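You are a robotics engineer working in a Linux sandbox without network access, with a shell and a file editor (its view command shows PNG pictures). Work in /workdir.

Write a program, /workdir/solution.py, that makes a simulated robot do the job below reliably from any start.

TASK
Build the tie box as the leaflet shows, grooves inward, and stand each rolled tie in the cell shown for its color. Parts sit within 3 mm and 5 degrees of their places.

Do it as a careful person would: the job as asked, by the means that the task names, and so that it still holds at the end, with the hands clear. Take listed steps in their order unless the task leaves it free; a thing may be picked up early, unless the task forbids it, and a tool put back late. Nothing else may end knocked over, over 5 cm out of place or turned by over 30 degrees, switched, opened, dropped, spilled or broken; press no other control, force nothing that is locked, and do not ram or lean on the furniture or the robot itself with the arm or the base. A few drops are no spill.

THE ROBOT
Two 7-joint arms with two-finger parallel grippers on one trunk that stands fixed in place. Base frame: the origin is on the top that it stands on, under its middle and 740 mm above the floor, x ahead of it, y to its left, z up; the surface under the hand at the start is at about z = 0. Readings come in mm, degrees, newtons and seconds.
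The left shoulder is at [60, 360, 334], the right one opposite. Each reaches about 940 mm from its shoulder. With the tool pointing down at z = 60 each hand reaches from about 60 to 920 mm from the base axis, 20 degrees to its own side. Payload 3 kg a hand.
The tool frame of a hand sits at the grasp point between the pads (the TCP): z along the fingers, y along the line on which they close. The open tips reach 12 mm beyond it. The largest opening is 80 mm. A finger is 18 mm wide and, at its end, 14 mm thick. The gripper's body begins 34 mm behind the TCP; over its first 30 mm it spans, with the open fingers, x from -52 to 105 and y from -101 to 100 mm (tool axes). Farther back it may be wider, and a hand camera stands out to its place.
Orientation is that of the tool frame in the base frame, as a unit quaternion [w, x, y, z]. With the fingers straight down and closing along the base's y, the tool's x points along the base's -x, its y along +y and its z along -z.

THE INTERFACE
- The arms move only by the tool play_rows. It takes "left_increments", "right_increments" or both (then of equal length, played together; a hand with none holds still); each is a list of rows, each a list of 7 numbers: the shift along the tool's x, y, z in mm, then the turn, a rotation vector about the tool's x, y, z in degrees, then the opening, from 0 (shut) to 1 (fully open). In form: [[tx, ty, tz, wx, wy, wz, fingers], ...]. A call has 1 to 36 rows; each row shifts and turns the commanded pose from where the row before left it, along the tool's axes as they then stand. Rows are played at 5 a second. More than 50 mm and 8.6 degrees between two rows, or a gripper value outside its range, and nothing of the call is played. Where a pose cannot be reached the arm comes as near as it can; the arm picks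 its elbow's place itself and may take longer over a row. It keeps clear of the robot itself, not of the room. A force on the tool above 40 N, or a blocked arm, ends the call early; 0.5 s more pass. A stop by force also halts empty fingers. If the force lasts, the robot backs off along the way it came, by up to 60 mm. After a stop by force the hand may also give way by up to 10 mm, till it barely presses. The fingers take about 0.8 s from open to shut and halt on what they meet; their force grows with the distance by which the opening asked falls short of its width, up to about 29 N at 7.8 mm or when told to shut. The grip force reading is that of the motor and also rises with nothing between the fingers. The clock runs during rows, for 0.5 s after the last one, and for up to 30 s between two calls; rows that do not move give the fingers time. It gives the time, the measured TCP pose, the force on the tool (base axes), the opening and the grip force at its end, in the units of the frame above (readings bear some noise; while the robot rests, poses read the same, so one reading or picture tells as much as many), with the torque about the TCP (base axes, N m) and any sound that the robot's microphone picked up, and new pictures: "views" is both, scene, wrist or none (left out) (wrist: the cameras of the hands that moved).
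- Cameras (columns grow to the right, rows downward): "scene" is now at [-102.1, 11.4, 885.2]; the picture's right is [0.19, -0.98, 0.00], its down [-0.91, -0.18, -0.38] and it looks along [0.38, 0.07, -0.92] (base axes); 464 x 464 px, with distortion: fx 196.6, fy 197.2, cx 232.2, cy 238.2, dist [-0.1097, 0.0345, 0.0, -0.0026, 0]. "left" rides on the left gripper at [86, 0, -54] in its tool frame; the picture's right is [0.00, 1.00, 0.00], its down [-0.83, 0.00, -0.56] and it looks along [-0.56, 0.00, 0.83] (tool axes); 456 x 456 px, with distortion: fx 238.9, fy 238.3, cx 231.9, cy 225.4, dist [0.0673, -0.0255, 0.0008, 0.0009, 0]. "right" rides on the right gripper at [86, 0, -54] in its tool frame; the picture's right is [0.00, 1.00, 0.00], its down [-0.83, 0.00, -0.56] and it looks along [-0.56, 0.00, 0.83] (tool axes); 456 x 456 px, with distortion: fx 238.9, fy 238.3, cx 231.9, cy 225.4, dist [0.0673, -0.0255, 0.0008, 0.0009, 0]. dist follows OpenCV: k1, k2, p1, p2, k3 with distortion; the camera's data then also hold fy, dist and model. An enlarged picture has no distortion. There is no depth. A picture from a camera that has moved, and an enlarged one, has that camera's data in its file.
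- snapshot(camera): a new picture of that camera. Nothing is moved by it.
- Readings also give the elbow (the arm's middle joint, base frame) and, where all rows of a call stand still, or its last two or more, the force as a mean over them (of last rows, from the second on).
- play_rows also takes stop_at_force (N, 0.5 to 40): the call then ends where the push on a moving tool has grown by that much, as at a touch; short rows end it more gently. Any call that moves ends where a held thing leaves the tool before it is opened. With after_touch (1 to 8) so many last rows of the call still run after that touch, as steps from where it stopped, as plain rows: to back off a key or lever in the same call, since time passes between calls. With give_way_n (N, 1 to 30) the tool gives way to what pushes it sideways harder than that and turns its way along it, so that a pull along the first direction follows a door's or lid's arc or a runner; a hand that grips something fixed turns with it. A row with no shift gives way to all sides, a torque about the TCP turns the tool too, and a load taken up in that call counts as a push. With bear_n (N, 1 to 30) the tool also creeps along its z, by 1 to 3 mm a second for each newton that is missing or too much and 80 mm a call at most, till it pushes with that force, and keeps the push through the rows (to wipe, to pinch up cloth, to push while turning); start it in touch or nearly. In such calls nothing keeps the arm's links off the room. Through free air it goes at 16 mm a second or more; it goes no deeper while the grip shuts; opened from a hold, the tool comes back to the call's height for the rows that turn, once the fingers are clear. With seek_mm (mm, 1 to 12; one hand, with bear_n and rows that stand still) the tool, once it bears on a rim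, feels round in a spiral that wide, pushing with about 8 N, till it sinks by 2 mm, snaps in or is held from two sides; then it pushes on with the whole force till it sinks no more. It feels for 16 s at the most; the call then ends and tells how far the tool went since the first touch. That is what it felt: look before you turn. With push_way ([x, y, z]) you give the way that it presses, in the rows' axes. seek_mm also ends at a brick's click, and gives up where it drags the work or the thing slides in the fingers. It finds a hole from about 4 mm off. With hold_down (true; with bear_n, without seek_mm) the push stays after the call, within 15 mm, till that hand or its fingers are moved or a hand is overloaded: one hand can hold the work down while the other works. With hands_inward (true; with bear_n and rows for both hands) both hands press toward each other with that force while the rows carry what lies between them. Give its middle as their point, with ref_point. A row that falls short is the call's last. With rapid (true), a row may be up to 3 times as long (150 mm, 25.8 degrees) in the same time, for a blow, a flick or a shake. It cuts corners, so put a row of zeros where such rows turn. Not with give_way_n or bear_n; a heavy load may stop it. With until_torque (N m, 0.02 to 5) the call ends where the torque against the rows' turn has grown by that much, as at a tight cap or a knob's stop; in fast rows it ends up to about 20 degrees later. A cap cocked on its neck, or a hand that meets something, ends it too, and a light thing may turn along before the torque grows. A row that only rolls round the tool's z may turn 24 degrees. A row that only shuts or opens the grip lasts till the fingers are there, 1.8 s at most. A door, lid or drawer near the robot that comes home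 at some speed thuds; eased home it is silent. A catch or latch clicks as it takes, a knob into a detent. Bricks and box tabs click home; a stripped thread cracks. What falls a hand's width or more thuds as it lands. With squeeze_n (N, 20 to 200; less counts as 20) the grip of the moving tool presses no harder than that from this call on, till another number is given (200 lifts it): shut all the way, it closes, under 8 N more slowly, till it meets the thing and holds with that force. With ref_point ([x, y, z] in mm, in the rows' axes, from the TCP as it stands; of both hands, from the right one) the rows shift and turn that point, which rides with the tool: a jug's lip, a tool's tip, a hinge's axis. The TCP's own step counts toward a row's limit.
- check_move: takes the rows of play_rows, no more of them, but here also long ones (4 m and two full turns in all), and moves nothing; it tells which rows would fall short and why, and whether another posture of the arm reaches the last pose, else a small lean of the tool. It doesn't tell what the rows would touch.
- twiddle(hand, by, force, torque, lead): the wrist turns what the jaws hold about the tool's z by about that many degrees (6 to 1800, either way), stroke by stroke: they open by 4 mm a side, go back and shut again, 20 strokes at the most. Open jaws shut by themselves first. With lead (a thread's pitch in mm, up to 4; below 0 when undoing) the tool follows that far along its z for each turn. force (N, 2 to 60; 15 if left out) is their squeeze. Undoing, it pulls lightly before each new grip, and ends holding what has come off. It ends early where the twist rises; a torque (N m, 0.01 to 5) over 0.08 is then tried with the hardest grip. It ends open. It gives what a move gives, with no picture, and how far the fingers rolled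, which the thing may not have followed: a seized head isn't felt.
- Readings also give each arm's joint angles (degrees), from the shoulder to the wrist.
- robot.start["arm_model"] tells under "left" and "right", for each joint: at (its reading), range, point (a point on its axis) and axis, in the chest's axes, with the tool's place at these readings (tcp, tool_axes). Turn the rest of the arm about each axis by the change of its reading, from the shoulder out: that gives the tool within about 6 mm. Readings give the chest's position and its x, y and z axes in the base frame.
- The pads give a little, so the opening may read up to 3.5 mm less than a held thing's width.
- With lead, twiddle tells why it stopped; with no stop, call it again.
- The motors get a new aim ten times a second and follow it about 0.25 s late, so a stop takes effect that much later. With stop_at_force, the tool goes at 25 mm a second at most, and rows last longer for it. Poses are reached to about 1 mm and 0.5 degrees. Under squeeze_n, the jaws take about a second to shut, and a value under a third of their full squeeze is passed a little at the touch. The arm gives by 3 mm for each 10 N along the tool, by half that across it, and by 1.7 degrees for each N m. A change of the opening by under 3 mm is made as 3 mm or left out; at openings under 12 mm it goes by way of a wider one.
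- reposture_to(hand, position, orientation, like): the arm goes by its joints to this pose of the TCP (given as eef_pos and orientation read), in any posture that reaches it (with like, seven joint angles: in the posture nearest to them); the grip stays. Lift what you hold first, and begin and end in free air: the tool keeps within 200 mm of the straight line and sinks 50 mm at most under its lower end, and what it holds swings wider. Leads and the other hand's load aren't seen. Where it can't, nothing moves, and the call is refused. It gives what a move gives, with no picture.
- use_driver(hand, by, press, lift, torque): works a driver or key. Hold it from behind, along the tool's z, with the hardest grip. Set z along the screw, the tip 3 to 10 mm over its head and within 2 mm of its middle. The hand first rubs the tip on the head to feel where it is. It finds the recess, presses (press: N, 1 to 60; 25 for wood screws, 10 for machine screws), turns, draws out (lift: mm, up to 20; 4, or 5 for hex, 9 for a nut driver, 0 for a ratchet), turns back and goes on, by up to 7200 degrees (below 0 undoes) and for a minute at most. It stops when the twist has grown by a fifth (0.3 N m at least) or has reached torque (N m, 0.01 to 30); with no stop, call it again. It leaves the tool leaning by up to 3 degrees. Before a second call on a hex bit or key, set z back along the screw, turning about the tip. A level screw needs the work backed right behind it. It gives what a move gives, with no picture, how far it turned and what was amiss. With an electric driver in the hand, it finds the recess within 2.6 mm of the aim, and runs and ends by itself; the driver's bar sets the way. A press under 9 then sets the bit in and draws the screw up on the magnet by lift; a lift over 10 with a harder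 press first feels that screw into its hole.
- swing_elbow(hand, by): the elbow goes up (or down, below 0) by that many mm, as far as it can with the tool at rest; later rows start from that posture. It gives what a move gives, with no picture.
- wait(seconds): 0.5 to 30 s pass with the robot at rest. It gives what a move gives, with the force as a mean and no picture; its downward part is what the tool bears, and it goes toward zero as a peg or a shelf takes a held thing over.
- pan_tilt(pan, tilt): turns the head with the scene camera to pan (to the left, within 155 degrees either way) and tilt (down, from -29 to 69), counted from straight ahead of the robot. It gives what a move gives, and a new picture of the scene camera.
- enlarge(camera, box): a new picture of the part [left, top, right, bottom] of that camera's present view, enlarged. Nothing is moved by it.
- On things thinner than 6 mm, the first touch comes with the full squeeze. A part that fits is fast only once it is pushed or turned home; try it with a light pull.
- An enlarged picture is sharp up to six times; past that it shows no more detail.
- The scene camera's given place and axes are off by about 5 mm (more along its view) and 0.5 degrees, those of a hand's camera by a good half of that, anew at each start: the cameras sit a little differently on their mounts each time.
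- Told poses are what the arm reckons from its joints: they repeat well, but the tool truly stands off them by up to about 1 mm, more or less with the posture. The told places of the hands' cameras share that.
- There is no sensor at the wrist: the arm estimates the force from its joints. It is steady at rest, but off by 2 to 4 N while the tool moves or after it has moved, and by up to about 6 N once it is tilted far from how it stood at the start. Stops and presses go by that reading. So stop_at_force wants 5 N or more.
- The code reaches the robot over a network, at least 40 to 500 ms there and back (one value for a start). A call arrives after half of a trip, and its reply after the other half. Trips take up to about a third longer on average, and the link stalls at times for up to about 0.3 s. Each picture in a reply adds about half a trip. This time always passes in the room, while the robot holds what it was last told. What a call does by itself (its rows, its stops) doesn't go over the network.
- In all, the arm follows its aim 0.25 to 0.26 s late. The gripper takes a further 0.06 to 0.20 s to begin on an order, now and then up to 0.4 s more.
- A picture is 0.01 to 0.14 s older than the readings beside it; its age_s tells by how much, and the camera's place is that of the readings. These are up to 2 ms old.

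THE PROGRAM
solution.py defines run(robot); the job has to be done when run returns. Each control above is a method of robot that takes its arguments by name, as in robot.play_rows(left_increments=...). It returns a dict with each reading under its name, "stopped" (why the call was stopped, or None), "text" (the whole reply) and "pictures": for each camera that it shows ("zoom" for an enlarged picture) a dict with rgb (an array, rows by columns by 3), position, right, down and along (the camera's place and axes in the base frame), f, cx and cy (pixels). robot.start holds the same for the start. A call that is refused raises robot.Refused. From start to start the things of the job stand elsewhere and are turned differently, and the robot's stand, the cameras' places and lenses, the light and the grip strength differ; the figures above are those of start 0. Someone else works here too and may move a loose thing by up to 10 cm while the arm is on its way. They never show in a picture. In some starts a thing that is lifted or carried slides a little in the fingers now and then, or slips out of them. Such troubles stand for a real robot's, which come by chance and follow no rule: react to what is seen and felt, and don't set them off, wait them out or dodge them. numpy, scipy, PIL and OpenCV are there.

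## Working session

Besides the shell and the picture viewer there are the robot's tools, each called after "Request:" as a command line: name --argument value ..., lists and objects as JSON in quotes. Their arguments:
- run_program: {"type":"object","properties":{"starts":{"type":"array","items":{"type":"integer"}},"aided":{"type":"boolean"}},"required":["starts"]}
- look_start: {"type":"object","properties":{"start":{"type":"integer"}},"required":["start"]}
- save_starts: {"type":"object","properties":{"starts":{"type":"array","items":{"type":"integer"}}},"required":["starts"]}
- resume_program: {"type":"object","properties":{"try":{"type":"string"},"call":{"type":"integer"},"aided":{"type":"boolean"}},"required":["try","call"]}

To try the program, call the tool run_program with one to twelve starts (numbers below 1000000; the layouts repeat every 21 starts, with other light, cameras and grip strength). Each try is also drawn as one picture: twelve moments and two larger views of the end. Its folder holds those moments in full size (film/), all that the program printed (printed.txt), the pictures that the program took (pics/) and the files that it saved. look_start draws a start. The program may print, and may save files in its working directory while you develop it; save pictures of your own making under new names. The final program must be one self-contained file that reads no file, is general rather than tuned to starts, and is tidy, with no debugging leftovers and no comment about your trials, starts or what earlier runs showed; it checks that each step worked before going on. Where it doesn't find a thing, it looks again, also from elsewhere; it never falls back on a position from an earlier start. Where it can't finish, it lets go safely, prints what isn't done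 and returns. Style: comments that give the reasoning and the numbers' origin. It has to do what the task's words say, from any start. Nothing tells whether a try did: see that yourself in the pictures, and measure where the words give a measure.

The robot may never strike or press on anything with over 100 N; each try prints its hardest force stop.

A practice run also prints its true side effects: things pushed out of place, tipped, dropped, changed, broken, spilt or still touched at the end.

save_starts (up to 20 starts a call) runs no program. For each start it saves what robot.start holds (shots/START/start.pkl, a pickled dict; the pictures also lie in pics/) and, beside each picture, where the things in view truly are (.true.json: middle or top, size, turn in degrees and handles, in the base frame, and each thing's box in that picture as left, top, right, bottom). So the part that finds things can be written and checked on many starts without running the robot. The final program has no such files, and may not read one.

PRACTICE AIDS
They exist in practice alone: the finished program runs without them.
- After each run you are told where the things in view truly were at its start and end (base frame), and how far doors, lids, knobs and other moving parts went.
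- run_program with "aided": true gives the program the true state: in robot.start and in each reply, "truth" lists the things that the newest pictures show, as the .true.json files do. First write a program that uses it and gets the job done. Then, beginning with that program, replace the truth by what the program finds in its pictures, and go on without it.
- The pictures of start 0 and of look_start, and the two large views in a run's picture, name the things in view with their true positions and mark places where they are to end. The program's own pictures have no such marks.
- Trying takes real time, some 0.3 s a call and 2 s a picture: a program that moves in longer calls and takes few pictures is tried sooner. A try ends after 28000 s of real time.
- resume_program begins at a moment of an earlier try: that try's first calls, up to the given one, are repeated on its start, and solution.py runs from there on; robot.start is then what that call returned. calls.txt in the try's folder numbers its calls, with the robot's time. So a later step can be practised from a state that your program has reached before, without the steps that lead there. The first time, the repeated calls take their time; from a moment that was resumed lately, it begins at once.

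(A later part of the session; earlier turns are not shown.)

```bash
cd /workdir && cat src/i_job.py
```

```text
# ---------------------------------------------------------------------------------------------- making room

STANDING = [np.eye(3)]


def lying(shape):
    """The quarter turns that lay a part on its side."""
    return [rot(axis, angle) for axis in ((0,) if shape.long else (0, 1)) for angle in (90, -90)]


class Mover(Builder):
    """Moves things on the table: out of the hands' way, or back on their feet."""

    def free_poses(self, hand, shape, turns):
        """Poses on the bare table after one of these turns, at six spots with room that the hand reaches well, and the other one too."""
        spots, yaws = lattice(range(200, 600, 20), range(-560, 561, 20), [15]), np.arange(0, 360, 30)
        points = spots[:, None, None] + rot(2, yaws)[:, None, :, 0] * np.linspace(-1, 1, 7)[:, None] * shape.half[0] * shape.long
        bare = CELL * cv2.distanceTransform(self.bare.astype(np.uint8), cv2.DIST_L2, 3)
        room = np.min([solid.distance(points) for solid in self.solids() + self.kept_free] + [look_up(bare, points)], 0).min(-1)
        own, other = (norm(spots[:, :2] - h.arm.shoulder[:2]) for h in (hand, self.other(hand)))
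        merit = np.minimum(room.max(1), 95) - .1 * np.abs(own - 470) - .05 * other - np.maximum(own - 760, 0)
        merit[(room.max(1) < 45) | (norm(spots[:, :2]) < 230) | (np.minimum(own, other) < 270)] = -np.inf
        poses = []
        for _ in range(6):
            best = merit.argmax()
            poses += [upright(*spots[best, :2], 0, yaw) @ shape.resting(R)
                      for yaw in yaws[(room[best] >= 45) & np.isfinite(merit[best])] for R in turns]
            merit[norm(spots - spots[best]) < 70] = -np.inf
        return poses

    def ways_to_rest(self, hand, shape, grip, poses, but=()):
        """Yields how the hand can leave a part at these poses: (cost, posture, tool pose above, the part's pose)."""
        space = self.space(hand, span(shape, grip) + LET_GO, but)
        for pose in poses:
            way = space.way_down(raised(pose, 3) @ grip, 60)
            if way[1] is not None:
                yield *way, pose

    def set_down(self, hand, goal=None):
        """Stands the held part on the table, so that it can be carried on to `goal` well, or lays it where it can be stood up."""
        def cost_of_going_on(pose):
            there = Thing(thing.name, shape, pose)
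            return self.plan_lift(there).cost if there.fallen else 0 if goal is None else self.plan(there, [goal])[0].cost

        thing, shape, grip = hand.held, hand.held.shape, inv(hand.gripped)
        for turns in STANDING, lying(shape):
            ways = sorted(self.ways_to_rest(hand, shape, grip, self.free_poses(hand, shape, turns)), key=lambda way: way[0])
            if ways:
                break
        else:
            raise Trouble(f'no room to put the {thing.name} down')
        _, posture, above, pose = min(ways[:24:2], key=lambda way: way[0] + min(cost_of_going_on(way[3]), 1e3))
        log('===== set down', thing.name, hand.name, pose[:2, 3], yaw_of(pose), 'tilt %.0f' % tilt_of(pose))  #D
        self.travel(hand, posture)
        lift = (above - pose @ grip)[:3, 3]
        if not shape.round:
            self.find_load(hand, self.shoot(hand), 6) or self.find_load(hand, self.shoot(hand), 15)
        grasp = pose @ inv(hand.in_hand)
        hand.move(raised(grasp, 14), stop_at_force=12)
        hand.move(raised(grasp, -6), step=2, stop_at_force=8)
        log('down', (hand.pose @ hand.in_hand - pose)[:3, 3], hand.force)  #D
        self.let_go(hand, frame((hand.pose - grasp)[:3, 3] * (1, 1, 0)) @ pose, lift)
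        self.confirm(hand, thing)

    def plan_handover(self, giver):
        """How the other hand can take a board by its faces from one that holds it by its edges.

        Both lean toward each other.  Returns the giver's posture, the taker's grip, and its posture and pose before it closes in.
        """
        taker, shape, held = self.other(giver), giver.held.shape, inv(giver.gripped)
        along = held[0, 3] - np.copysign(HANDS_APART, held[0, 3])
        grips = turned(frame((along, 0, shape.height - 10), FINGERS_DOWN), (0, 180))
        space, options = self.space(giver, giver.width, load=load_spheres(shape, giver.gripped)), []
        for x, z, yaw, roll in itertools.product((350, 450, 550), (180, 270), range(0, 360, 30), (30, 45, 60)):
            pose = frame((x, 0, z), rot(2, yaw) @ rot(0, -roll * np.sign(held[1, 2])))
            if space.hand_gap(pose @ held) > 30:
                options += [(cost + z / 10 + abs(roll - 45) / 2, q, pose) for cost, q in space.best_postures(pose @ held, 1)]
        best = np.inf, None
        for cost, q, pose in sorted(options, key=lambda option: option[0]):
            for grip in grips * int(cost + 30 < best[0]):
                more, *way = self.space(taker, HANDOVER_OPENING, other=giver.spheres(q)).way_down(pose @ grip, 40)
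                best = min(best, (cost + more, q, grip, *way), key=lambda option: option[0])
        if best[1] is None:
            raise Trouble(f'cannot hand the {giver.held.name} over')
        log('===== hand over', giver.name, round(best[0]), best[1], best[3], best[4][:3, 3])  #D
        return best[1:]

    def hand_over(self, giver):
        """Passes a board that is held by its edges, and so cannot be stood up, to the other hand."""
        taker, thing, shape = self.other(giver), giver.held, giver.held.shape
        q, grip, posture, _ = self.plan_handover(giver)
        self.travel(giver, q)
        self.find_load(giver, self.shoot(giver), 6)
        taker.grip(HANDOVER_OPENING)
        self.go(taker, posture)
        pictures, pose = [self.shoot(hand) for hand in self.hands], giver.pose @ giver.in_hand
        pose, share, length = fit(pictures, shape, pose, (2, 2, 2, 1, 1, 3), [])
        log('  handed %.2f %d' % (share, length), difference(giver.pose @ giver.in_hand, pose))  #D
        if share < .5 or not self.close_on(taker, pose @ grip @ frame((0, 0, -50)), pose @ grip, shape.thickness):
            raise Trouble(f'the {taker.name} hand does not get hold of the {thing.name}')
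        giver.held = None
        taker.hold(thing, between_pads(shape, inv(taker.pose) @ pose), shape.thickness)
        giver.grip(giver.span + 14)
        giver.move(giver.aim @ frame((0, 0, -45)))
        return taker

    def plan_lift(self, thing, but=()):
        """The best way to take a part in order to stand it on the table, or else to lay it there."""
        shape, best = thing.shape, Move()
        space_for = functools.cache(lambda hand, width: self.space(hand, width, [thing, *but]))
        standing = functools.cache(lambda hand: self.free_poses(hand, shape, STANDING))
        for (cost, grip), hand in itertools.product(sorted(grips(shape) + rescue_grips(shape), key=lambda grip: grip[0]), self.hands):
            if cost + 5 < best.cost:
                more, *way, source = best_way(space_for(hand, round(opening(shape, grip))), shape, thing.pose, grip, best.cost - cost)
                if cost + more < best.cost and not by_edges(shape, grip) and not any(self.ways_to_rest(hand, shape, grip, standing(hand), [thing])):
                    more += 150
                if cost + more < best.cost:
                    best = Move(cost + more, hand, grip, source, pick=way)
        return best

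    @staticmethod
    def pushes(thing):
        """Yields the ways to move a part with the shut fingers: (direction, whether from on top, [(cost, tool pose)]).

        They push from behind along one of its own axes.  What lies flat they can also press on and draw along,
        since the pads hold better than the table does.
        """
        shape, middle = thing.shape, thing.pose @ thing.shape.middle
        turns = [(abs(lean), rot(2, yaw) @ FINGERS_DOWN @ rot(1, lean)) for yaw in range(0, 360, 90) for lean in (0, -15, 15, 30)]
        for axis, sign in itertools.product(np.flatnonzero(np.abs(middle[2, :3]) < .6), (1, -1)):
            back = middle[:3, 3] - sign * shape.half[axis] * middle[:3, axis]
            ahead = upright(*back[:2], 0, np.degrees(np.arctan2(*sign * middle[1::-1, axis])))
            # The shut fingers reach 10 mm along the tool's x and 15 mm or more along its y; they come down 6 mm behind the part.
            yield ahead[:3, 0], False, [
                (lean + up / 2 + wide / 2, ahead @ frame((-6 - wide, 0, max(back[2] - 12 + up, 1.7) + 12 + lean / 12), R))
                for lean, R in turns for up in (0, 8) for wide in (10, 15, 25)]
        if thing.fallen and not shape.round:
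            top = raised(level(middle, middle[2, 3]), np.min(shape.half / (np.abs(middle[2, :3]) + 1e-9)))
            starts = [(lean, same @ frame((0, 0, 12 + lean / 12), R)) for lean, R in turns for same in turned(top, (0, 45))]
            for same in turned(top, range(0, 360, 30)):
                yield same[:3, 0], True, starts

    def plan_shove(self, thing, but=(), anyhow=False):
        """How to push a part to where a hand can take it, or else `anyhow` toward the open.

        Returns the hand, the tool pose to start from, the way down to it, the shift, and whether it is done from on top; or None.
        """
        shape, space = thing.shape, self.space(self.hands[0], 0, [thing, *but])
        inner = lattice(*[np.linspace(2 - half, half - 2, int(half / 4) + 2) for half in shape.half])
        inner = inner[shape.hull[0].distance(apply(shape.middle, inner)) < -1.9]

        def depth(pose):    # of the part in other things
            return -space.gap(apply(pose @ shape.middle, inner), np.zeros(len(inner)), space.things + space.body + space.arm.foot())

        def room(shift):    # at the height of the gripper's body, which reaches 101 mm to each side
            return min(130, *(solid.distance(np.r_[thing.spot + shift[:2], 50]) for solid in self.solids(thing, *but) + space.body + space.arm.foot()))

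        options = []
        for way, on_top, starts in self.pushes(thing):
            for distance in range(10, 231, 10):
                shift = way * distance
                starts = list(itertools.compress(starts, space.hand_gap(frame(shift) @ [start for _, start in starts]) > 1))
                if not starts or depth(frame(shift) @ thing.pose) > max(depth(thing.pose), 0) + 1:
                    break
                if distance in (30, 60, 100, 150, 230):
                    options.append((distance / 5 - room(shift), starts, shift, on_top))
        for _, starts, shift, on_top in sorted(options, key=lambda option: option[0])[:16]:
            pose = frame(shift) @ thing.pose
            flat = at_rest(shape, pose, np.inf)
            there = Thing(thing.name, shape, flat if depth(flat) < 0 else pose)
            hand, start, way = self.approach(starts, 0, [thing, *but] if on_top else but, shift=shift)
            if hand and (anyhow or self.plan_lift(there, [thing, *but]).hand):
                return hand, start, way, shift, on_top
        return None

    def shove(self, thing, anyhow=False):
        """Pushes a part that no hand can take to a better place; False if that is not possible either."""
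        plan = self.plan_shove(thing, (), anyhow)
        log('===== shove', thing.name, plan and (plan[0].name, plan[1][:3, 3], plan[1][:3, 2], plan[3:]))  #D
        if not plan:
            return False
        hand, start, (posture, above), shift, on_top = plan
        hand.grip(0)
        self.travel(hand, posture)
        hand.move(above)
        hand.trim(.5)
        touched, before = not hand.move(raised(start, -2.5), stop_at_force=8), hand.pose
        if on_top:
            hand.bear_down(frame(shift) @ hand.aim)
        elif before[2, 3] < start[2, 3] + 3:    # a board is thin, so the tips stay just over the table that they have felt
            hand.move(raised(hand.aim, 1.5 * touched))
            hand.move(frame(shift * (1 + 6 / norm(shift))) @ hand.aim, stop_at_force=12)
            hand.move(frame(-4 * shift / norm(shift)) @ hand.pose)
        log('  shoved', (hand.pose - before)[:3, 3], hand.force, bool(hand.stopped))  #D
        thing.pose = frame((hand.pose - before)[:3, 3] * (1, 1, 0)) @ thing.pose
        self.forget(thing)
        hand.move(frame((above - start)[:3, 3]) @ hand.pose)
        return True

    def set_aside(self, thing, goal=None):
        """Moves a part to a free spot; False if no hand can take it."""
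        move = self.plan_lift(thing)
        log('===== set aside', thing.name, move.hand and (move.hand.name, round(move.cost), move.grip[:3, 3], move.grip[:3, 2]))  #D
        if move.hand and self.take(thing, move):
            self.set_down(self.hand_over(move.hand) if by_edges(thing.shape, move.grip) else move.hand, goal)
        return bool(move.hand)

    def make_room(self, things, spots, possible):
        """Sets aside one of the things near the spots, if `possible(some things)` says that it helps to be rid of them."""
        nearest = sorted(things, key=lambda thing: norm(thing.spot - np.array(spots)).min())[:5]
        for count in range(1, len(nearest) + 1):
            if possible(nearest[:count]) and any(self.set_aside(thing) for thing in nearest[:count][::-1]):
                return True
        return False

    def clear_away(self, part, goal=None):
        """Gets a part out to a free spot, or does what comes first for that."""
        others = [thing for thing in self.spare() if thing is not part]
        if not (self.set_aside(part, goal) or self.make_room(others, [part.spot], lambda but: self.plan_lift(part, but).hand)
                or self.shove(part) or self.make_room(others, [part.spot], lambda but: self.plan_shove(part, but))
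                or self.shove(part, anyhow=True)):
            raise Trouble(f'cannot reach the {part.name}')

    def plan_slide(self):
        """The peg and the shift that draw the base away from the arms' feet, if a peg stands too near one for the hands.

        It is pulled nearly along the diagonal through that peg, so that it trails without turning.
        """
        def crowding(pose):    # about the cost of planning a post onto the worst peg, and the back wall in before the leaflet
            feet = np.array([hand.arm.shoulder[:2] for hand in self.hands] + [(0, 0)])
            grippers = apply(pose, ring([(0, -PEG[1]), (0, PEG[1]), (PEG[0], 0), (-PEG[0], 0)], [110]))
            return (max(215 - norm(apply(pose, ring(PEGS, [0]))[:, None, :2] - feet).min(), 0) ** 2 / 30
                    + max(115 - self.leaflet.solids[0].distance(grippers).min(), 0) ** 2 / 5)

        fixed = [thing for thing in self.things if thing is not self.base and thing not in self.loose()]
        best = crowding(self.base.pose) - 10, None, None
        for peg, angle, distance in itertools.product(ring(PEGS, [0]), (0, -12, 12, -24, 24), (30, 42, 60, 80, 100, 130, 160)):
            shift = distance * rot(2, angle) @ self.base.pose[:3, :3] @ peg / norm(peg)
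            cost = crowding(frame(shift) @ self.base.pose) + .2 * distance + .2 * abs(angle) + 30 * (distance > 45)
            if cost < best[0] and not self.in_the_way(shift, fixed):
                best = min(best, (cost + 15 * len(self.in_the_way(shift, self.loose())), peg, shift), key=lambda option: option[0])
        return best[1:]

    def in_the_way(self, shift, things):
        """Those of the things that the base would come near if it slid by the shift."""
        points = apply(self.base.pose, lattice(np.linspace(-127, 127, 27), np.linspace(-91, 91, 19), [10]))
        points = np.vstack([points + share * shift for share in (.33, .67, 1)])
        return [thing for thing in things if min(solid.distance(points).min() for solid in thing.solids) < 9]

    def slide_base(self):
        """Draws the base out by a peg if the hands need more room, or clears its way; False if there is nothing to do."""
        peg, shift = self.plan_slide()
        if peg is None:
            return False
        log('===== slide', peg, shift)  #D
        self.kept_free = [self.base.solids[0].moved(frame(share * shift)) for share in (.5, 1)]
        if self.in_the_way(shift, self.loose()):
            return any(self.set_aside(thing) for thing in self.in_the_way(shift, self.loose()))
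        space = self.space(self.hands[0], 20, [self.base])
        grasps = [(lean, self.base.pose @ frame(peg + (0, 0, FLOOR + 15 + lean / 8), rot(2, yaw) @ FINGERS_DOWN @ rot(1, lean)))
                  for lean in (0, 15, 30) for yaw in range(0, 360, 90)]
        grasps = [(cost, grasp) for cost, grasp in grasps if space.hand_gap(frame(shift) @ grasp) > 3]
        hand, grasp, (posture, above) = self.approach(grasps, 20, [self.base], shift=shift)
        if hand is None:
            return False
        hand.grip(20)
        self.travel(hand, posture)
        before = self.base.pose
        if not self.find_box(self.shoot(hand), 6):
            raise Trouble('lost sight of the base')
        grasp, above = (level(self.base.pose) @ inv(before) @ pose for pose in (grasp, above))
        if self.close_on(hand, above, grasp, 8):
            hand.move(frame(shift) @ grasp, stop_at_force=18)
            self.put_base(level(hand.pose @ inv(grasp) @ self.base.pose))
            hand.grip(20)
            hand.move(frame((above - grasp)[:3, 3]) @ hand.aim)
        self.inspect()
        return True


# ---------------------------------------------------------------------------------------------- the job

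class Job(Mover):
    """Works through the leaflet's steps, and tries again after a mishap."""

    def __init__(self, robot):
        super().__init__(robot)
        self.steps = list(STEPS)    # those for the ties are added once the leaflet is read
        self.goal = None            # where the part in hand is bound for

    def open_steps(self):
        """The steps that are not done yet, each with its free places."""
        def free(name, place):
            return not any(thing.name == name and norm((thing.place - place)[:3, 3]) < 1 for thing in self.seated())

        steps = [(name, [place for place in places if free(name, place)]) for name, places in self.steps]
        return [(name, places) for name, places in steps if places]

    def adopt(self):
        """Counts a part as built in if it has dropped into a place of its own, and checks it there."""
        for thing, (name, places) in itertools.product(self.spare(), self.open_steps()):
            for place in places * (thing.name == name):
                seat, rough = inv(self.base.pose) @ thing.pose, 4 if thing.shape.round else 1
                place = most_like(thing.shape, place, seat)
                off = difference(place, seat)
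                if norm(off[:3]) < 2.5 * rough and norm(off[3:]) < 8 * rough:
                    thing.place, thing.seat = place, place @ frame((*off[:2], 0))
                    log('===== adopt', name, off)  #D
                    return self.inspect()

    def fill(self, parts, places):
        """Puts one of the parts into one of the places, or makes room for that."""
        moves = [self.plan(thing, [self.base.pose @ place for place in places]) for thing in parts]
        costs = np.minimum([[move.cost for move in row] for row in moves], 1e4)
        i, j = min(zip(*linear_sum_assignment(costs)), key=lambda pair: costs[pair])
        part, move, self.goal = parts[i], moves[i][j], self.base.pose @ places[j]
        if move.hand is None:
            others = [thing for thing in self.loose() if thing is not part]
            if not self.make_room(others, [part.spot, self.goal[:2, 3]], lambda but: self.plan(part, [self.goal], but)[0].hand):
                self.clear_away(part, self.goal)    # to where another grip is possible
            return
        log('=====', part.name, move.hand.name, round(move.cost), 'lean %.0f' % np.degrees(np.arcsin(move.grip[2, 0])), move.grip[:3, 3], places[j][:2, 3], move.pick[0].round(), move.place[0].round())  #D
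        if self.take(part, move):
            seen = self.insert(move.hand, move, places[j])
            if not seen or part.shape.long or part.shape is POST and len(places) == 1:    # the next board goes by these measures
                self.inspect()

    def advance(self):
        """Does the next thing that the box needs; False if it needs nothing more."""
        self.search_table()
        self.adopt()
        astray = [thing for thing in self.spare() if thing.fallen or self.base.solids[0].distance(np.r_[thing.spot, 9]) < 10]
        if not astray and len(self.spare()) in (len(TIES), 0):    # the box stands, or it is full
            self.tidy()
        if self.missing() or not self.open_steps():
            return bool(self.missing())
        name, places = self.open_steps()[0]
        if astray and (astray[0].name != name or tilt_of(astray[0].pose) > (6 if astray[0].shape.round else 50)):
            self.clear_away(astray[0], self.base.pose @ places[0] if astray[0].name == name else None)
        elif astray or self.seated() or not self.slide_base():
            self.fill(astray[:1] or [thing for thing in self.spare() if thing.name == name], places)
        return True

    def free_hands(self):
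        """Brings the hands up and clear, and puts down what they hold."""
        for hand in self.hands:
            hand.settle()
            if hand.has_lost_its_part():
                log('DROPPED', hand.held.name, hand.pose[:3, 3])  #D
                self.leads.append((2, (hand.pose @ hand.in_hand @ hand.held.shape.middle)[:2, 3]))
                hand.held = None
        for hand in self.hands:
            hand.aim, lift = hand.pose, (165 if hand.held else 125) - hand.pose[2, 3]
            if not (hand.held or hand.opening):
                hand.grip(hand.width + LET_GO)
            # Straight up, else back along the fingers; if there is no room for either, a route will lead out.
            for pose in [raised(hand.pose, lift), hand.pose @ frame((0, 0, -min(lift, 60)))] * int(lift > 0):
                with contextlib.suppress(Trouble):
                    hand.move(pose, stop_at_force=15)
                    break
        for hand in self.hands:
            if hand.held:
                self.set_down(hand, self.goal)

    def persist(self, step, *repairs):
        """Does a step; if it goes wrong, does the repairs and tries again, ten times in all."""
        for attempt in range(10):
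            try:
                for repair in repairs * bool(attempt):
                    repair()
                return step()
            except (Trouble, self.robot.Refused, ValueError) as trouble:
                log('TROUBLE', traceback.format_exc(-2))  #D
                print(f'{trouble}; looking again')
        raise Trouble('a step keeps failing')

    def prepare(self):
        self.persist(self.withdraw, self.free_hands)
        self.persist(self.survey, self.free_hands)
        colours = self.persist(self.read_leaflet, self.free_hands)
        self.steps += [(colour + ' tie', [cell]) for colour, cell in zip(colours, CELLS)]

    def build(self):
        counts = []
        while self.persist(self.advance, self.free_hands, self.follow_leads, self.inspect):
            counts.append(len(self.seated()))
            if len(counts) - np.argmax(counts) > 15:
                raise Trouble('no part has gone in for a long time')
        self.persist(self.park, self.free_hands)

    def stand_down(self):
        """Leaves the hands empty and clear.  A part that has no free spot is lowered where it is, not dropped."""
        try:
            self.free_hands()
        except Trouble:
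            for hand in self.hands:
                if hand.held:
                    hand.move(raised(hand.pose, -hand.pose[2, 3]), stop_at_force=8)
                    self.let_go(hand, hand.pose @ hand.in_hand, (0, 0, 80))
        self.park()


def run(robot):
    job = Job(robot)
    try:
        job.prepare()
        job.build()
        print('The box is built and each tie stands in its cell.')
    except Exception as trouble:    # whatever it is, the hands must not be left holding or touching anything
        log(traceback.format_exc())  #D
        undone = [f'{len(places)} x {name}' for name, places in job.open_steps()] + ['the ties'] * (len(job.steps) == len(STEPS))
        print(f'Giving up: {trouble}.  Not done: {", ".join(undone) or "the last check"}.')
        try:
            job.stand_down()
        except (Trouble, robot.Refused) as trouble:
            print(f'The arms stay where they are: {trouble}.')
```

```bash
cd /workdir && cat src/g_look.py
```

```text
# ---------------------------------------------------------------------------------------------- looking about

# Where the scene camera cannot see: before the shoulders, round the mast and beside the arms' feet.
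BLIND_SPOTS = [(190, -440), (100, 0), (200, 420), (0, -100), (0, 100), (60, -240), (60, 240), (200, -600), (480, -300), (400, 60)]


class Lookout(Table):
    """Moves the arms about and keeps the poses of all things up to date."""

    def __init__(self, robot):
        super().__init__([Hand(robot, name) for name in ('left', 'right')])
        self.robot, self.scene = robot, Camera(robot, 'scene')
        self.base = self.rack = self.leaflet = None
        self.on_table = self.bare = True    # on the grid: the table, and where nothing unknown lies on it
        self.doubts = []    # spots where something may stand that was not seen well
        self.leads = []     # (how likely, spot) where a part may lie that has fallen

    def named(self, name):
        return [thing for thing in self.things if thing.name == name]

    def mask(self, picture, hand=None, tool=None):
        """Notes in the picture what parts of the robot may be in view."""
        picture.screens = [(solid, 6) for solid in MAST + self.hands[0].arm.foot() + self.hands[1].arm.foot()]
        picture.spheres = np.vstack([h.spheres(h.q)[:14 if h is hand else None] for h in self.hands]) + (0, 0, 0, 8)
        if hand:
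            picture.screens += [(solid.moved(tool), 1.5) for solid in hand_blocks(hand.width)]
        return picture

    def shoot(self, hand=None, points=None):
        """A picture of the points by the hand's camera, or by the scene camera."""
        picture = (hand or self.scene).shoot(points)
        return self.mask(picture, hand, hand and hand.pose)

    def share_seen(self, picture, points, *but):
        ahead = (points - picture.eye) @ picture.pose[:3, 2] > 15
        return np.mean(ahead & picture.inside(picture.pixels(points)) & ~covered(picture, points, self.hiders(*but), 0))

    def go(self, hand, q):
        """Brings the arm to the posture q."""
        if hand.posture is not q:
            idle, load = self.other(hand), hand.held and load_spheres(hand.held.shape, hand.in_hand)
            space = self.space(hand, hand.width, (), load, idle.spheres(idle.q))
            hand.trail = hand.trail * (not space.free_line(hand.q, hand.rest, ARM_GAP, 10)) + [hand.q]
            path = space.route(hand.q, q) or space.route_back(hand.trail, q)
            if not path:
                hand.refuse(q, 'no way is free')
            for posture in path:
                hand.reposture(posture)
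                hand.trail.append(posture)
            hand.posture = q
            hand.settle()

    def travel(self, hand, q):
        """The same after the other arm has got out of the way."""
        self.go(self.other(hand), self.other(hand).rest)
        self.go(hand, q)

    def viewpoints(self, hands, points, distance, but=(), slant=0):
        """Where the hands' cameras see the points from, about `slant` off the vertical: (cost, hand, posture, tool pose)."""
        # The fingers leave the view free from -9 to 51 degrees off the tool's z.
        centre, found = CAMERA + distance * rot(1, -21)[:, 2], []
        for hand in hands:
            space, view = self.space(hand, hand.width), copy.copy(hand.camera.view)
            for yaw, lean, roll in itertools.product(range(0, 360, 30), (21, 0, 45), (0, -25, 25)):
                R = rot(2, yaw) @ FINGERS_DOWN @ rot(1, lean) @ rot(0, roll)
                T = frame(points.mean(0) - R @ centre, R)
                if (lean == 21 or not roll) and space.hand_gap(T) > 35 and space.tool_spheres(T, False)[0][:, 2].min() > 125:
                    view.pose = T @ hand.mount
                    cost = (150 * (1 - self.share_seen(self.mask(view, hand, T), points, *but))
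                            + .8 * abs(np.hypot(lean - 21, roll) - slant) * (2 if slant else 1)
                            + 25 * (self.other(hand).posture is not self.other(hand).rest))
                    found += [(cost + more, hand, q, T) for more, q in space.best_postures(T, 1, hand.q)]
        if not found:
            raise Trouble('no camera gets a view')
        return sorted(found, key=lambda option: option[0])

    def go_and_see(self, points, distance, but=(), rank=0):
        """Brings the hand that sees the points best to its viewpoint, or to a later choice, and returns that hand."""
        options = self.viewpoints(self.hands, points, distance, but)
        _, hand, q, _ = options[3 * rank % len(options)]
        self.travel(hand, q)
        return hand

    def views(self, options, count, points):
        """Goes to good ones of these viewpoints, as unlike each other as can be, and yields the hand and its picture."""
        def unlike(A, B):
            return .8 * min(norm(difference(A, B)[3:]), 60) + .5 * min(norm(apply(A, CAMERA) - apply(B, CAMERA)), 150)

        taken = []
        for _ in range(count):
            _, hand, q, T = min(options, key=lambda o: o[0] + .2 * np.abs(o[2] - o[1].q).max() - min([200] + [unlike(t, o[3]) for t in taken]))
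            self.travel(hand, q)
            taken.append(T)
            yield hand, self.shoot(hand, points)

    def locate(self, picture, thing, reach, turns=(0,), turn=4):
        """Measures a loose part that stands within `reach` mm of its pose, and within `turn` degrees of one of `turns`.

        False if the picture does not show it there.
        """
        solids = self.hiders(thing)
        if thing.shape.round:
            pose, score = find_roll(picture, thing.pose, reach, solids)
            found = score > .4 and norm(pose[:3, 3] - thing.pose[:3, 3]) < reach
        else:
            origin = level(thing.pose @ thing.shape.middle, thing.pose[2, 3])
            shape = together([thing], origin)
            tries = sorted((search(picture, shape, pose, (reach, reach, 0, 0, 0, turn), solids) for pose in turned(origin, turns)),
                           key=lambda result: -result[0])
            # The height is known, but left as free as the camera's own is unsure.
            pose, score, length = max((fit([picture], shape, pose, (5, 5, .5, 0, 0, turn), solids) for _, pose in tries[:4]),
                                      key=lambda result: result[1] * result[2])
            pose, found = level(pose, origin[2, 3]) @ inv(origin) @ thing.pose, score > .6 and length > 100
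        log('  locate', thing.name, '%.2f' % score, found, pose[:2, 3], difference(thing.pose, pose)[[0, 1, 5]])  #D
        if found:
            thing.pose = pose
        return found

    def confirm(self, hand, thing):
        """Measures a part from just above it, and checks which way round it is.  If it is not there, it is searched for."""
        if thing.shape.round and thing.fallen:    # its spiral does not show
            return True
        picture = self.shoot(hand, thing.corners(25))
        turns = (0,) if thing.fallen or thing.shape is not POST else range(0, 360, 90)
        if not self.locate(picture, thing, 5, turns, 1 if thing in self.racked() else 4):
            self.forget(thing)
            return False
        if thing.shape is POST and top_shows(picture, thing.pose, self.hiders(thing)) < 0:
            log('FLIPPED')  #D
            thing.pose = POST.turned_over(thing.pose, POST_END_FOR_END)
        return True

    def look_closely(self, hand, thing, reach):
        """Measures a standing part in an enlargement, however it is turned."""
        picture = self.shoot(hand, thing.corners(reach + 6))
        return self.locate(picture, thing, reach, range(0, 360, 30), 15)

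    def spare(self):
        """The parts that are not in the box yet."""
        return [thing for thing in self.things if thing.name in KIT and thing.seat is None]

    def loose(self):
        """The ties and posts among them that stand upright."""
        return [thing for thing in self.spare() if thing.name in LOOSE and not thing.fallen]

    def missing(self):
        held = [hand.held.name for hand in self.hands if hand.held]
        return [name for name, (_, count) in KIT.items() if len(self.named(name)) + held.count(name) < count]

    def forget(self, thing):
        """Gives up what was known of a part's pose, so that it is searched for."""
        self.things.remove(thing)
        self.leads.append((1, thing.spot))

    def take_stock(self, hand, pictures):
        """Checks the ties and posts that these pictures show, forgets those that are gone and finds missing ones."""
        evidence = Evidence(pictures)
        for thing in self.loose():
            top = apply(thing.pose, core(thing.shape.half[0], [thing.shape.height + .5]))
            picture = max(pictures, key=lambda picture: self.share_seen(picture, top, thing))
            blur = norm(top[0] - picture.eye) / picture.f    # mm per pixel
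            if self.share_seen(picture, top, thing) < 1 or blur > (1 if hand else 2.5):
                continue
            if hand:
                there = self.locate(picture, thing, 6)
            else:
                there = evidence.best(thing.shape, norm(GRID - thing.spot) < 7, frame((0, 0, thing.pose[2, 3])))[0] > .6
            if not there and not self.look_closely(hand, thing, 16):
                self.things.remove(thing)
                self.doubts.append(thing.spot)
        evidence.explain(self.hiders())
        for name in self.missing():
            shape, allowed = KIT[name][0], self.on_table
            for _ in range(7 * (name in LOOSE)):
                room = np.min([solid.distance(np.dstack([GRID, np.full(GRID.shape[:2], 10)])) for solid in self.solids()], 0)
                score, pose = evidence.best(shape, allowed & (room > shape.half[0] - 6))
                if score < .56 or name not in self.missing():
                    break
                thing = Thing(name, shape, pose)
                if self.look_closely(hand, thing, 16 if shape.round else 10):
                    self.things.append(thing)
                    evidence.explain(thing.solids)
                else:
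                    self.doubts.append(thing.spot)
                    allowed = allowed & (norm(GRID - thing.spot) > 30)
        for name in self.missing():
            self.leads.append(evidence.patch(KIT[name][0].marks[0][0], self.on_table))
        if not hand:
            table, seen = evidence.level('table', 0)
            self.bare = self.on_table & (cv2.blur(seen - table, (5, 5)) < .7)

    def look_for_fallen(self, spot):
        """Finds missing parts round the spot, however they lie: roughly from two sides, then closely from three."""
        wide, options = [], self.viewpoints(self.hands, ring(circle(110, 8) + spot, [20]), 330, slant=25)
        for hand, picture in self.views(options, 2, ring(circle(210, 8) + spot, [20])):
            self.take_stock(hand, [picture])    # it may stand upright, and it may have hit others
            wide.append(picture)
        for name in self.missing():
            shape = KIT[name][0]
            score, poses = find_anyhow(wide, shape, self.things, self.on_table, spot, 170)
            thing = Thing(name, shape, poses[0])
            log('FALLEN?', name, spot, '%.2f' % score, thing.spot, 'tilt %.0f' % tilt_of(thing.pose))  #D
            if score > .15:
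                options = self.viewpoints(self.hands, thing.corners(), 200 + shape.size / 2, slant=25)
                close = [picture for _, picture in self.views(options, 3, thing.corners(35))]
                score, poses = find_anyhow(close + wide, shape, self.things, self.on_table, thing.spot, 50)
                thing.pose = measure_anyhow(close, shape, poses, self.hiders())
                log('FALLEN', name, '%.2f' % score, thing.pose is not None and ((thing.pose @ shape.middle)[:3, 3], thing.pose[2, :3], yaw_of(thing.pose)))  #D
                if thing.pose is not None and score > (.35 if shape.round else 0):
                    self.things.append(thing)

    def follow_leads(self):
        while self.missing() and max([lead[0] for lead in self.leads], default=0) > .4:
            _, spot = max(self.leads, key=lambda lead: lead[0])
            self.leads = [lead for lead in self.leads if norm(lead[1] - spot) > 60]
            self.look_for_fallen(spot)

    def park(self):
        """Brings both arms to where they hide the least from the scene camera."""
        self.travel(self.hands[0], self.hands[1].rest)

    def overview(self):
        """Three enlargements of the scene camera that together show the table."""
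        self.park()
        return [self.shoot(None, lattice((-60, 600), (y - 270, y + 270), (0, 75))) for y in (-380, 70, 500)]

    def search_table(self):
        """Looks for missing parts: where one was lost, from above, then with the hands' cameras, from two sides if need be."""
        self.follow_leads()
        for rank in range(2):
            if self.missing():
                self.take_stock(None, self.overview())
            for spot in self.doubts[-4:] + BLIND_SPOTS:
                if self.missing():
                    hand = self.go_and_see(ring(circle(35, 8) + spot, [30]), 270, rank=rank)
                    self.take_stock(hand, [self.shoot(hand)])
            self.follow_leads()
        self.doubts, self.leads = [], []
        if self.missing():
            raise Trouble('cannot find: ' + ', '.join(self.missing()))

    def search_moved(self, things, pose):
        """Finds things again that have been moved as one, by up to 130 mm; returns where `pose` has gone with them."""
        turns = list(np.arange(-40, 41, 4) + yaw_of(pose))
        return Evidence(self.overview()).best(together(things, pose), norm(GRID - pose[:2, 3]) < 130, turns=turns)[1]

    def withdraw(self):
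        """Brings the hands up and back, away from whatever may stand on the table."""
        for hand in self.hands:
            x, y, z = hand.pose[:3, 3]
            hand.move(raised(hand.pose, 40), frame((min(x, x / 2 + 280), y, max(z, 390)), hand.pose[:3, :3]), step=45)

    def map_table(self, whole, tiles):
        """Finds the table's edges, the can, the leaflet, the base and the rack in the scene camera's pictures."""
        self.things, evidence = [], Evidence([whole])
        green = cv2.blur(evidence.level('table', 0)[0], (9, 9)) > .8
        xs, ys = GRID[green.sum(1) > 25, 0, 0], GRID[0, green.sum(0) > 25, 1]
        # The table is 820 mm deep and 1400 mm wide.  It stands against the back wall and 200 mm from the wall on the right.
        back, right = min(xs[-1], xs[0] + 810), max(ys[0], ys[-1] - 1400)
        self.on_table = ((GRID > (xs[0], right)) & (GRID < (back, ys[-1]))).all(-1)
        self.room = [block((back, 2000), (-2000, 2000), (-100, 1500)), block((-900, 2000), (-2000, right - 170), (-100, 1500))] + BEHIND_THE_MAST
        log('table', xs[0], xs[-1], ys[0], ys[-1])  #D
        score, pose = evidence.best(CAN, self.on_table)
        if score > .55:
            self.things.append(Thing('spray can', CAN, pose))
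        evidence = Evidence(tiles)
        for name, shape in ('leaflet', LEAFLET), ('base', BASE), ('rack', RACK):
            score, pose = evidence.best(shape, self.on_table)
            self.things.append(Thing(name, shape, pose))
            evidence.explain([solid.moved(pose) for solid in shape.blocks])
        self.leaflet, self.base, self.rack = self.things[-3:]
        self.things += [Thing(name, BOARDS[name], self.rack.pose @ T) for name, T in RACKED]

    def survey(self):
        """Finds what stands on the table, apart from the ties and posts, and calibrates the cameras on the base."""
        tiles, whole = self.overview(), self.shoot()
        self.map_table(whole, tiles)
        for hand in self.hands:
            options = self.viewpoints([hand], apply(self.base.pose, ring(rectangle(104, 68), [FLOOR])), 250, [self.base])
            pictures = [picture for _, picture in self.views(options, 4, self.base.corners(25))]
            calibrate(hand.camera, pictures, self.base, self.solids(self.base), [3] * 3 + [.4] * 3, (15, 15, .3, .03, .03, 3))
        # Brass reflects less blue than the wood does on the far side.
        blues = [np.mean([picture.sample(tints(picture), picture.pixels(apply(pose, PLATE)))[:, 1] for picture in pictures])
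                 for pose in turned(self.base.pose, (0, 180))]
        measured = turned(self.base.pose, (0, 180))[np.argmin(blues)]
        calibrate(self.scene, tiles[1:2], self.base, self.solids(self.base), [6] * 3 + [.6] * 3, [.01] * 6)
        for picture in tiles + [whole]:
            picture.pose = picture.told @ self.scene.correction
        self.map_table(whole, tiles)
        self.base.pose = measured
        if not self.look_at_rack():
            raise Trouble('cannot find the rack')

    def racked(self):
        return [thing for thing in self.things if thing.name in BOARDS and thing.seat is None
                and self.rack.solids[0].distance(thing.pose[:3, 3]) < 0]

    def put_rack(self, pose):
        shift = pose @ inv(self.rack.pose)
        for thing in self.racked() + [self.rack]:
            thing.pose = shift @ thing.pose

    def find_rack(self, picture, reach, turn):
        """Measures the rack by the boards in it; tells whether that worked."""
        boards = self.racked()
        shape, solids = together(boards, self.rack.pose), self.hiders(*boards)
        pose = search(picture, shape, self.rack.pose, (reach, reach, 0, 0, 0, turn), solids)[1]
        pose, share, _ = fit([picture], shape, pose, (5, 5, 0, 0, 0, 2), solids)
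        log('rack', share, difference(self.rack.pose, pose))  #D
        if share > .6:
            self.put_rack(pose)
        return share > .6

    def look_at_rack(self):
        hand = self.go_and_see(self.rack.corners(), 330, self.racked() + [self.rack])
        return self.find_rack(self.shoot(hand, self.rack.corners(30)), 26, 6)

    def search_rack(self):
        """Finds the rack after it has been moved, or else concludes that the boards have left it."""
        before = self.rack.pose
        self.put_rack(self.search_moved(self.racked(), before))
        if not self.look_at_rack():
            self.put_rack(before)
            for thing in self.racked():
                self.forget(thing)

    def read_leaflet(self):
        """The colours that the leaflet's view from above shows in the cells."""
        spots = np.array([PLAN_SCALE * ring(circle(16, 12) + cell[:2, 3], [0]) for cell in CELLS])
        known = np.array([COLOURS[colour][:2] for colour in TIES])
        known -= known.mean(0)
        for attempt in range(4):
            plan = self.leaflet.pose @ PLAN
            hand = self.go_and_see(apply(plan, spots.mean(1)), 260, [self.leaflet], attempt - 1) if attempt else self.park()
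            picture = self.shoot(hand, apply(plan, lattice((-130, 130), (-70, 70), [0])))
            solids = self.hiders(self.leaflet)
            pose = search(picture, LEAFLET, self.leaflet.pose, (20, 20, 0, 0, 0, 4), solids)[1]
            pose, share, _ = fit([picture], LEAFLET, pose, (8, 8, 6, 1, 1, 3), solids)
            seen = np.median(picture.sample(tints(picture), picture.pixels(apply(pose @ PLAN, spots)))[..., :2], 1)
            seen -= seen.mean(0)    # print is paler than silk, so only the pattern of the colours is compared
            order = linear_sum_assignment(-seen @ known.T)[1]
            log('leaflet', share, (seen * known[order]).sum() / norm(seen.ravel()) / norm(known.ravel()), order, difference(self.leaflet.pose, pose))  #D
            if share > .6 and (seen * known[order]).sum() > .9 * norm(seen.ravel()) * norm(known.ravel()):
                return [list(TIES)[i] for i in order]
        raise Trouble('cannot read the leaflet')
```

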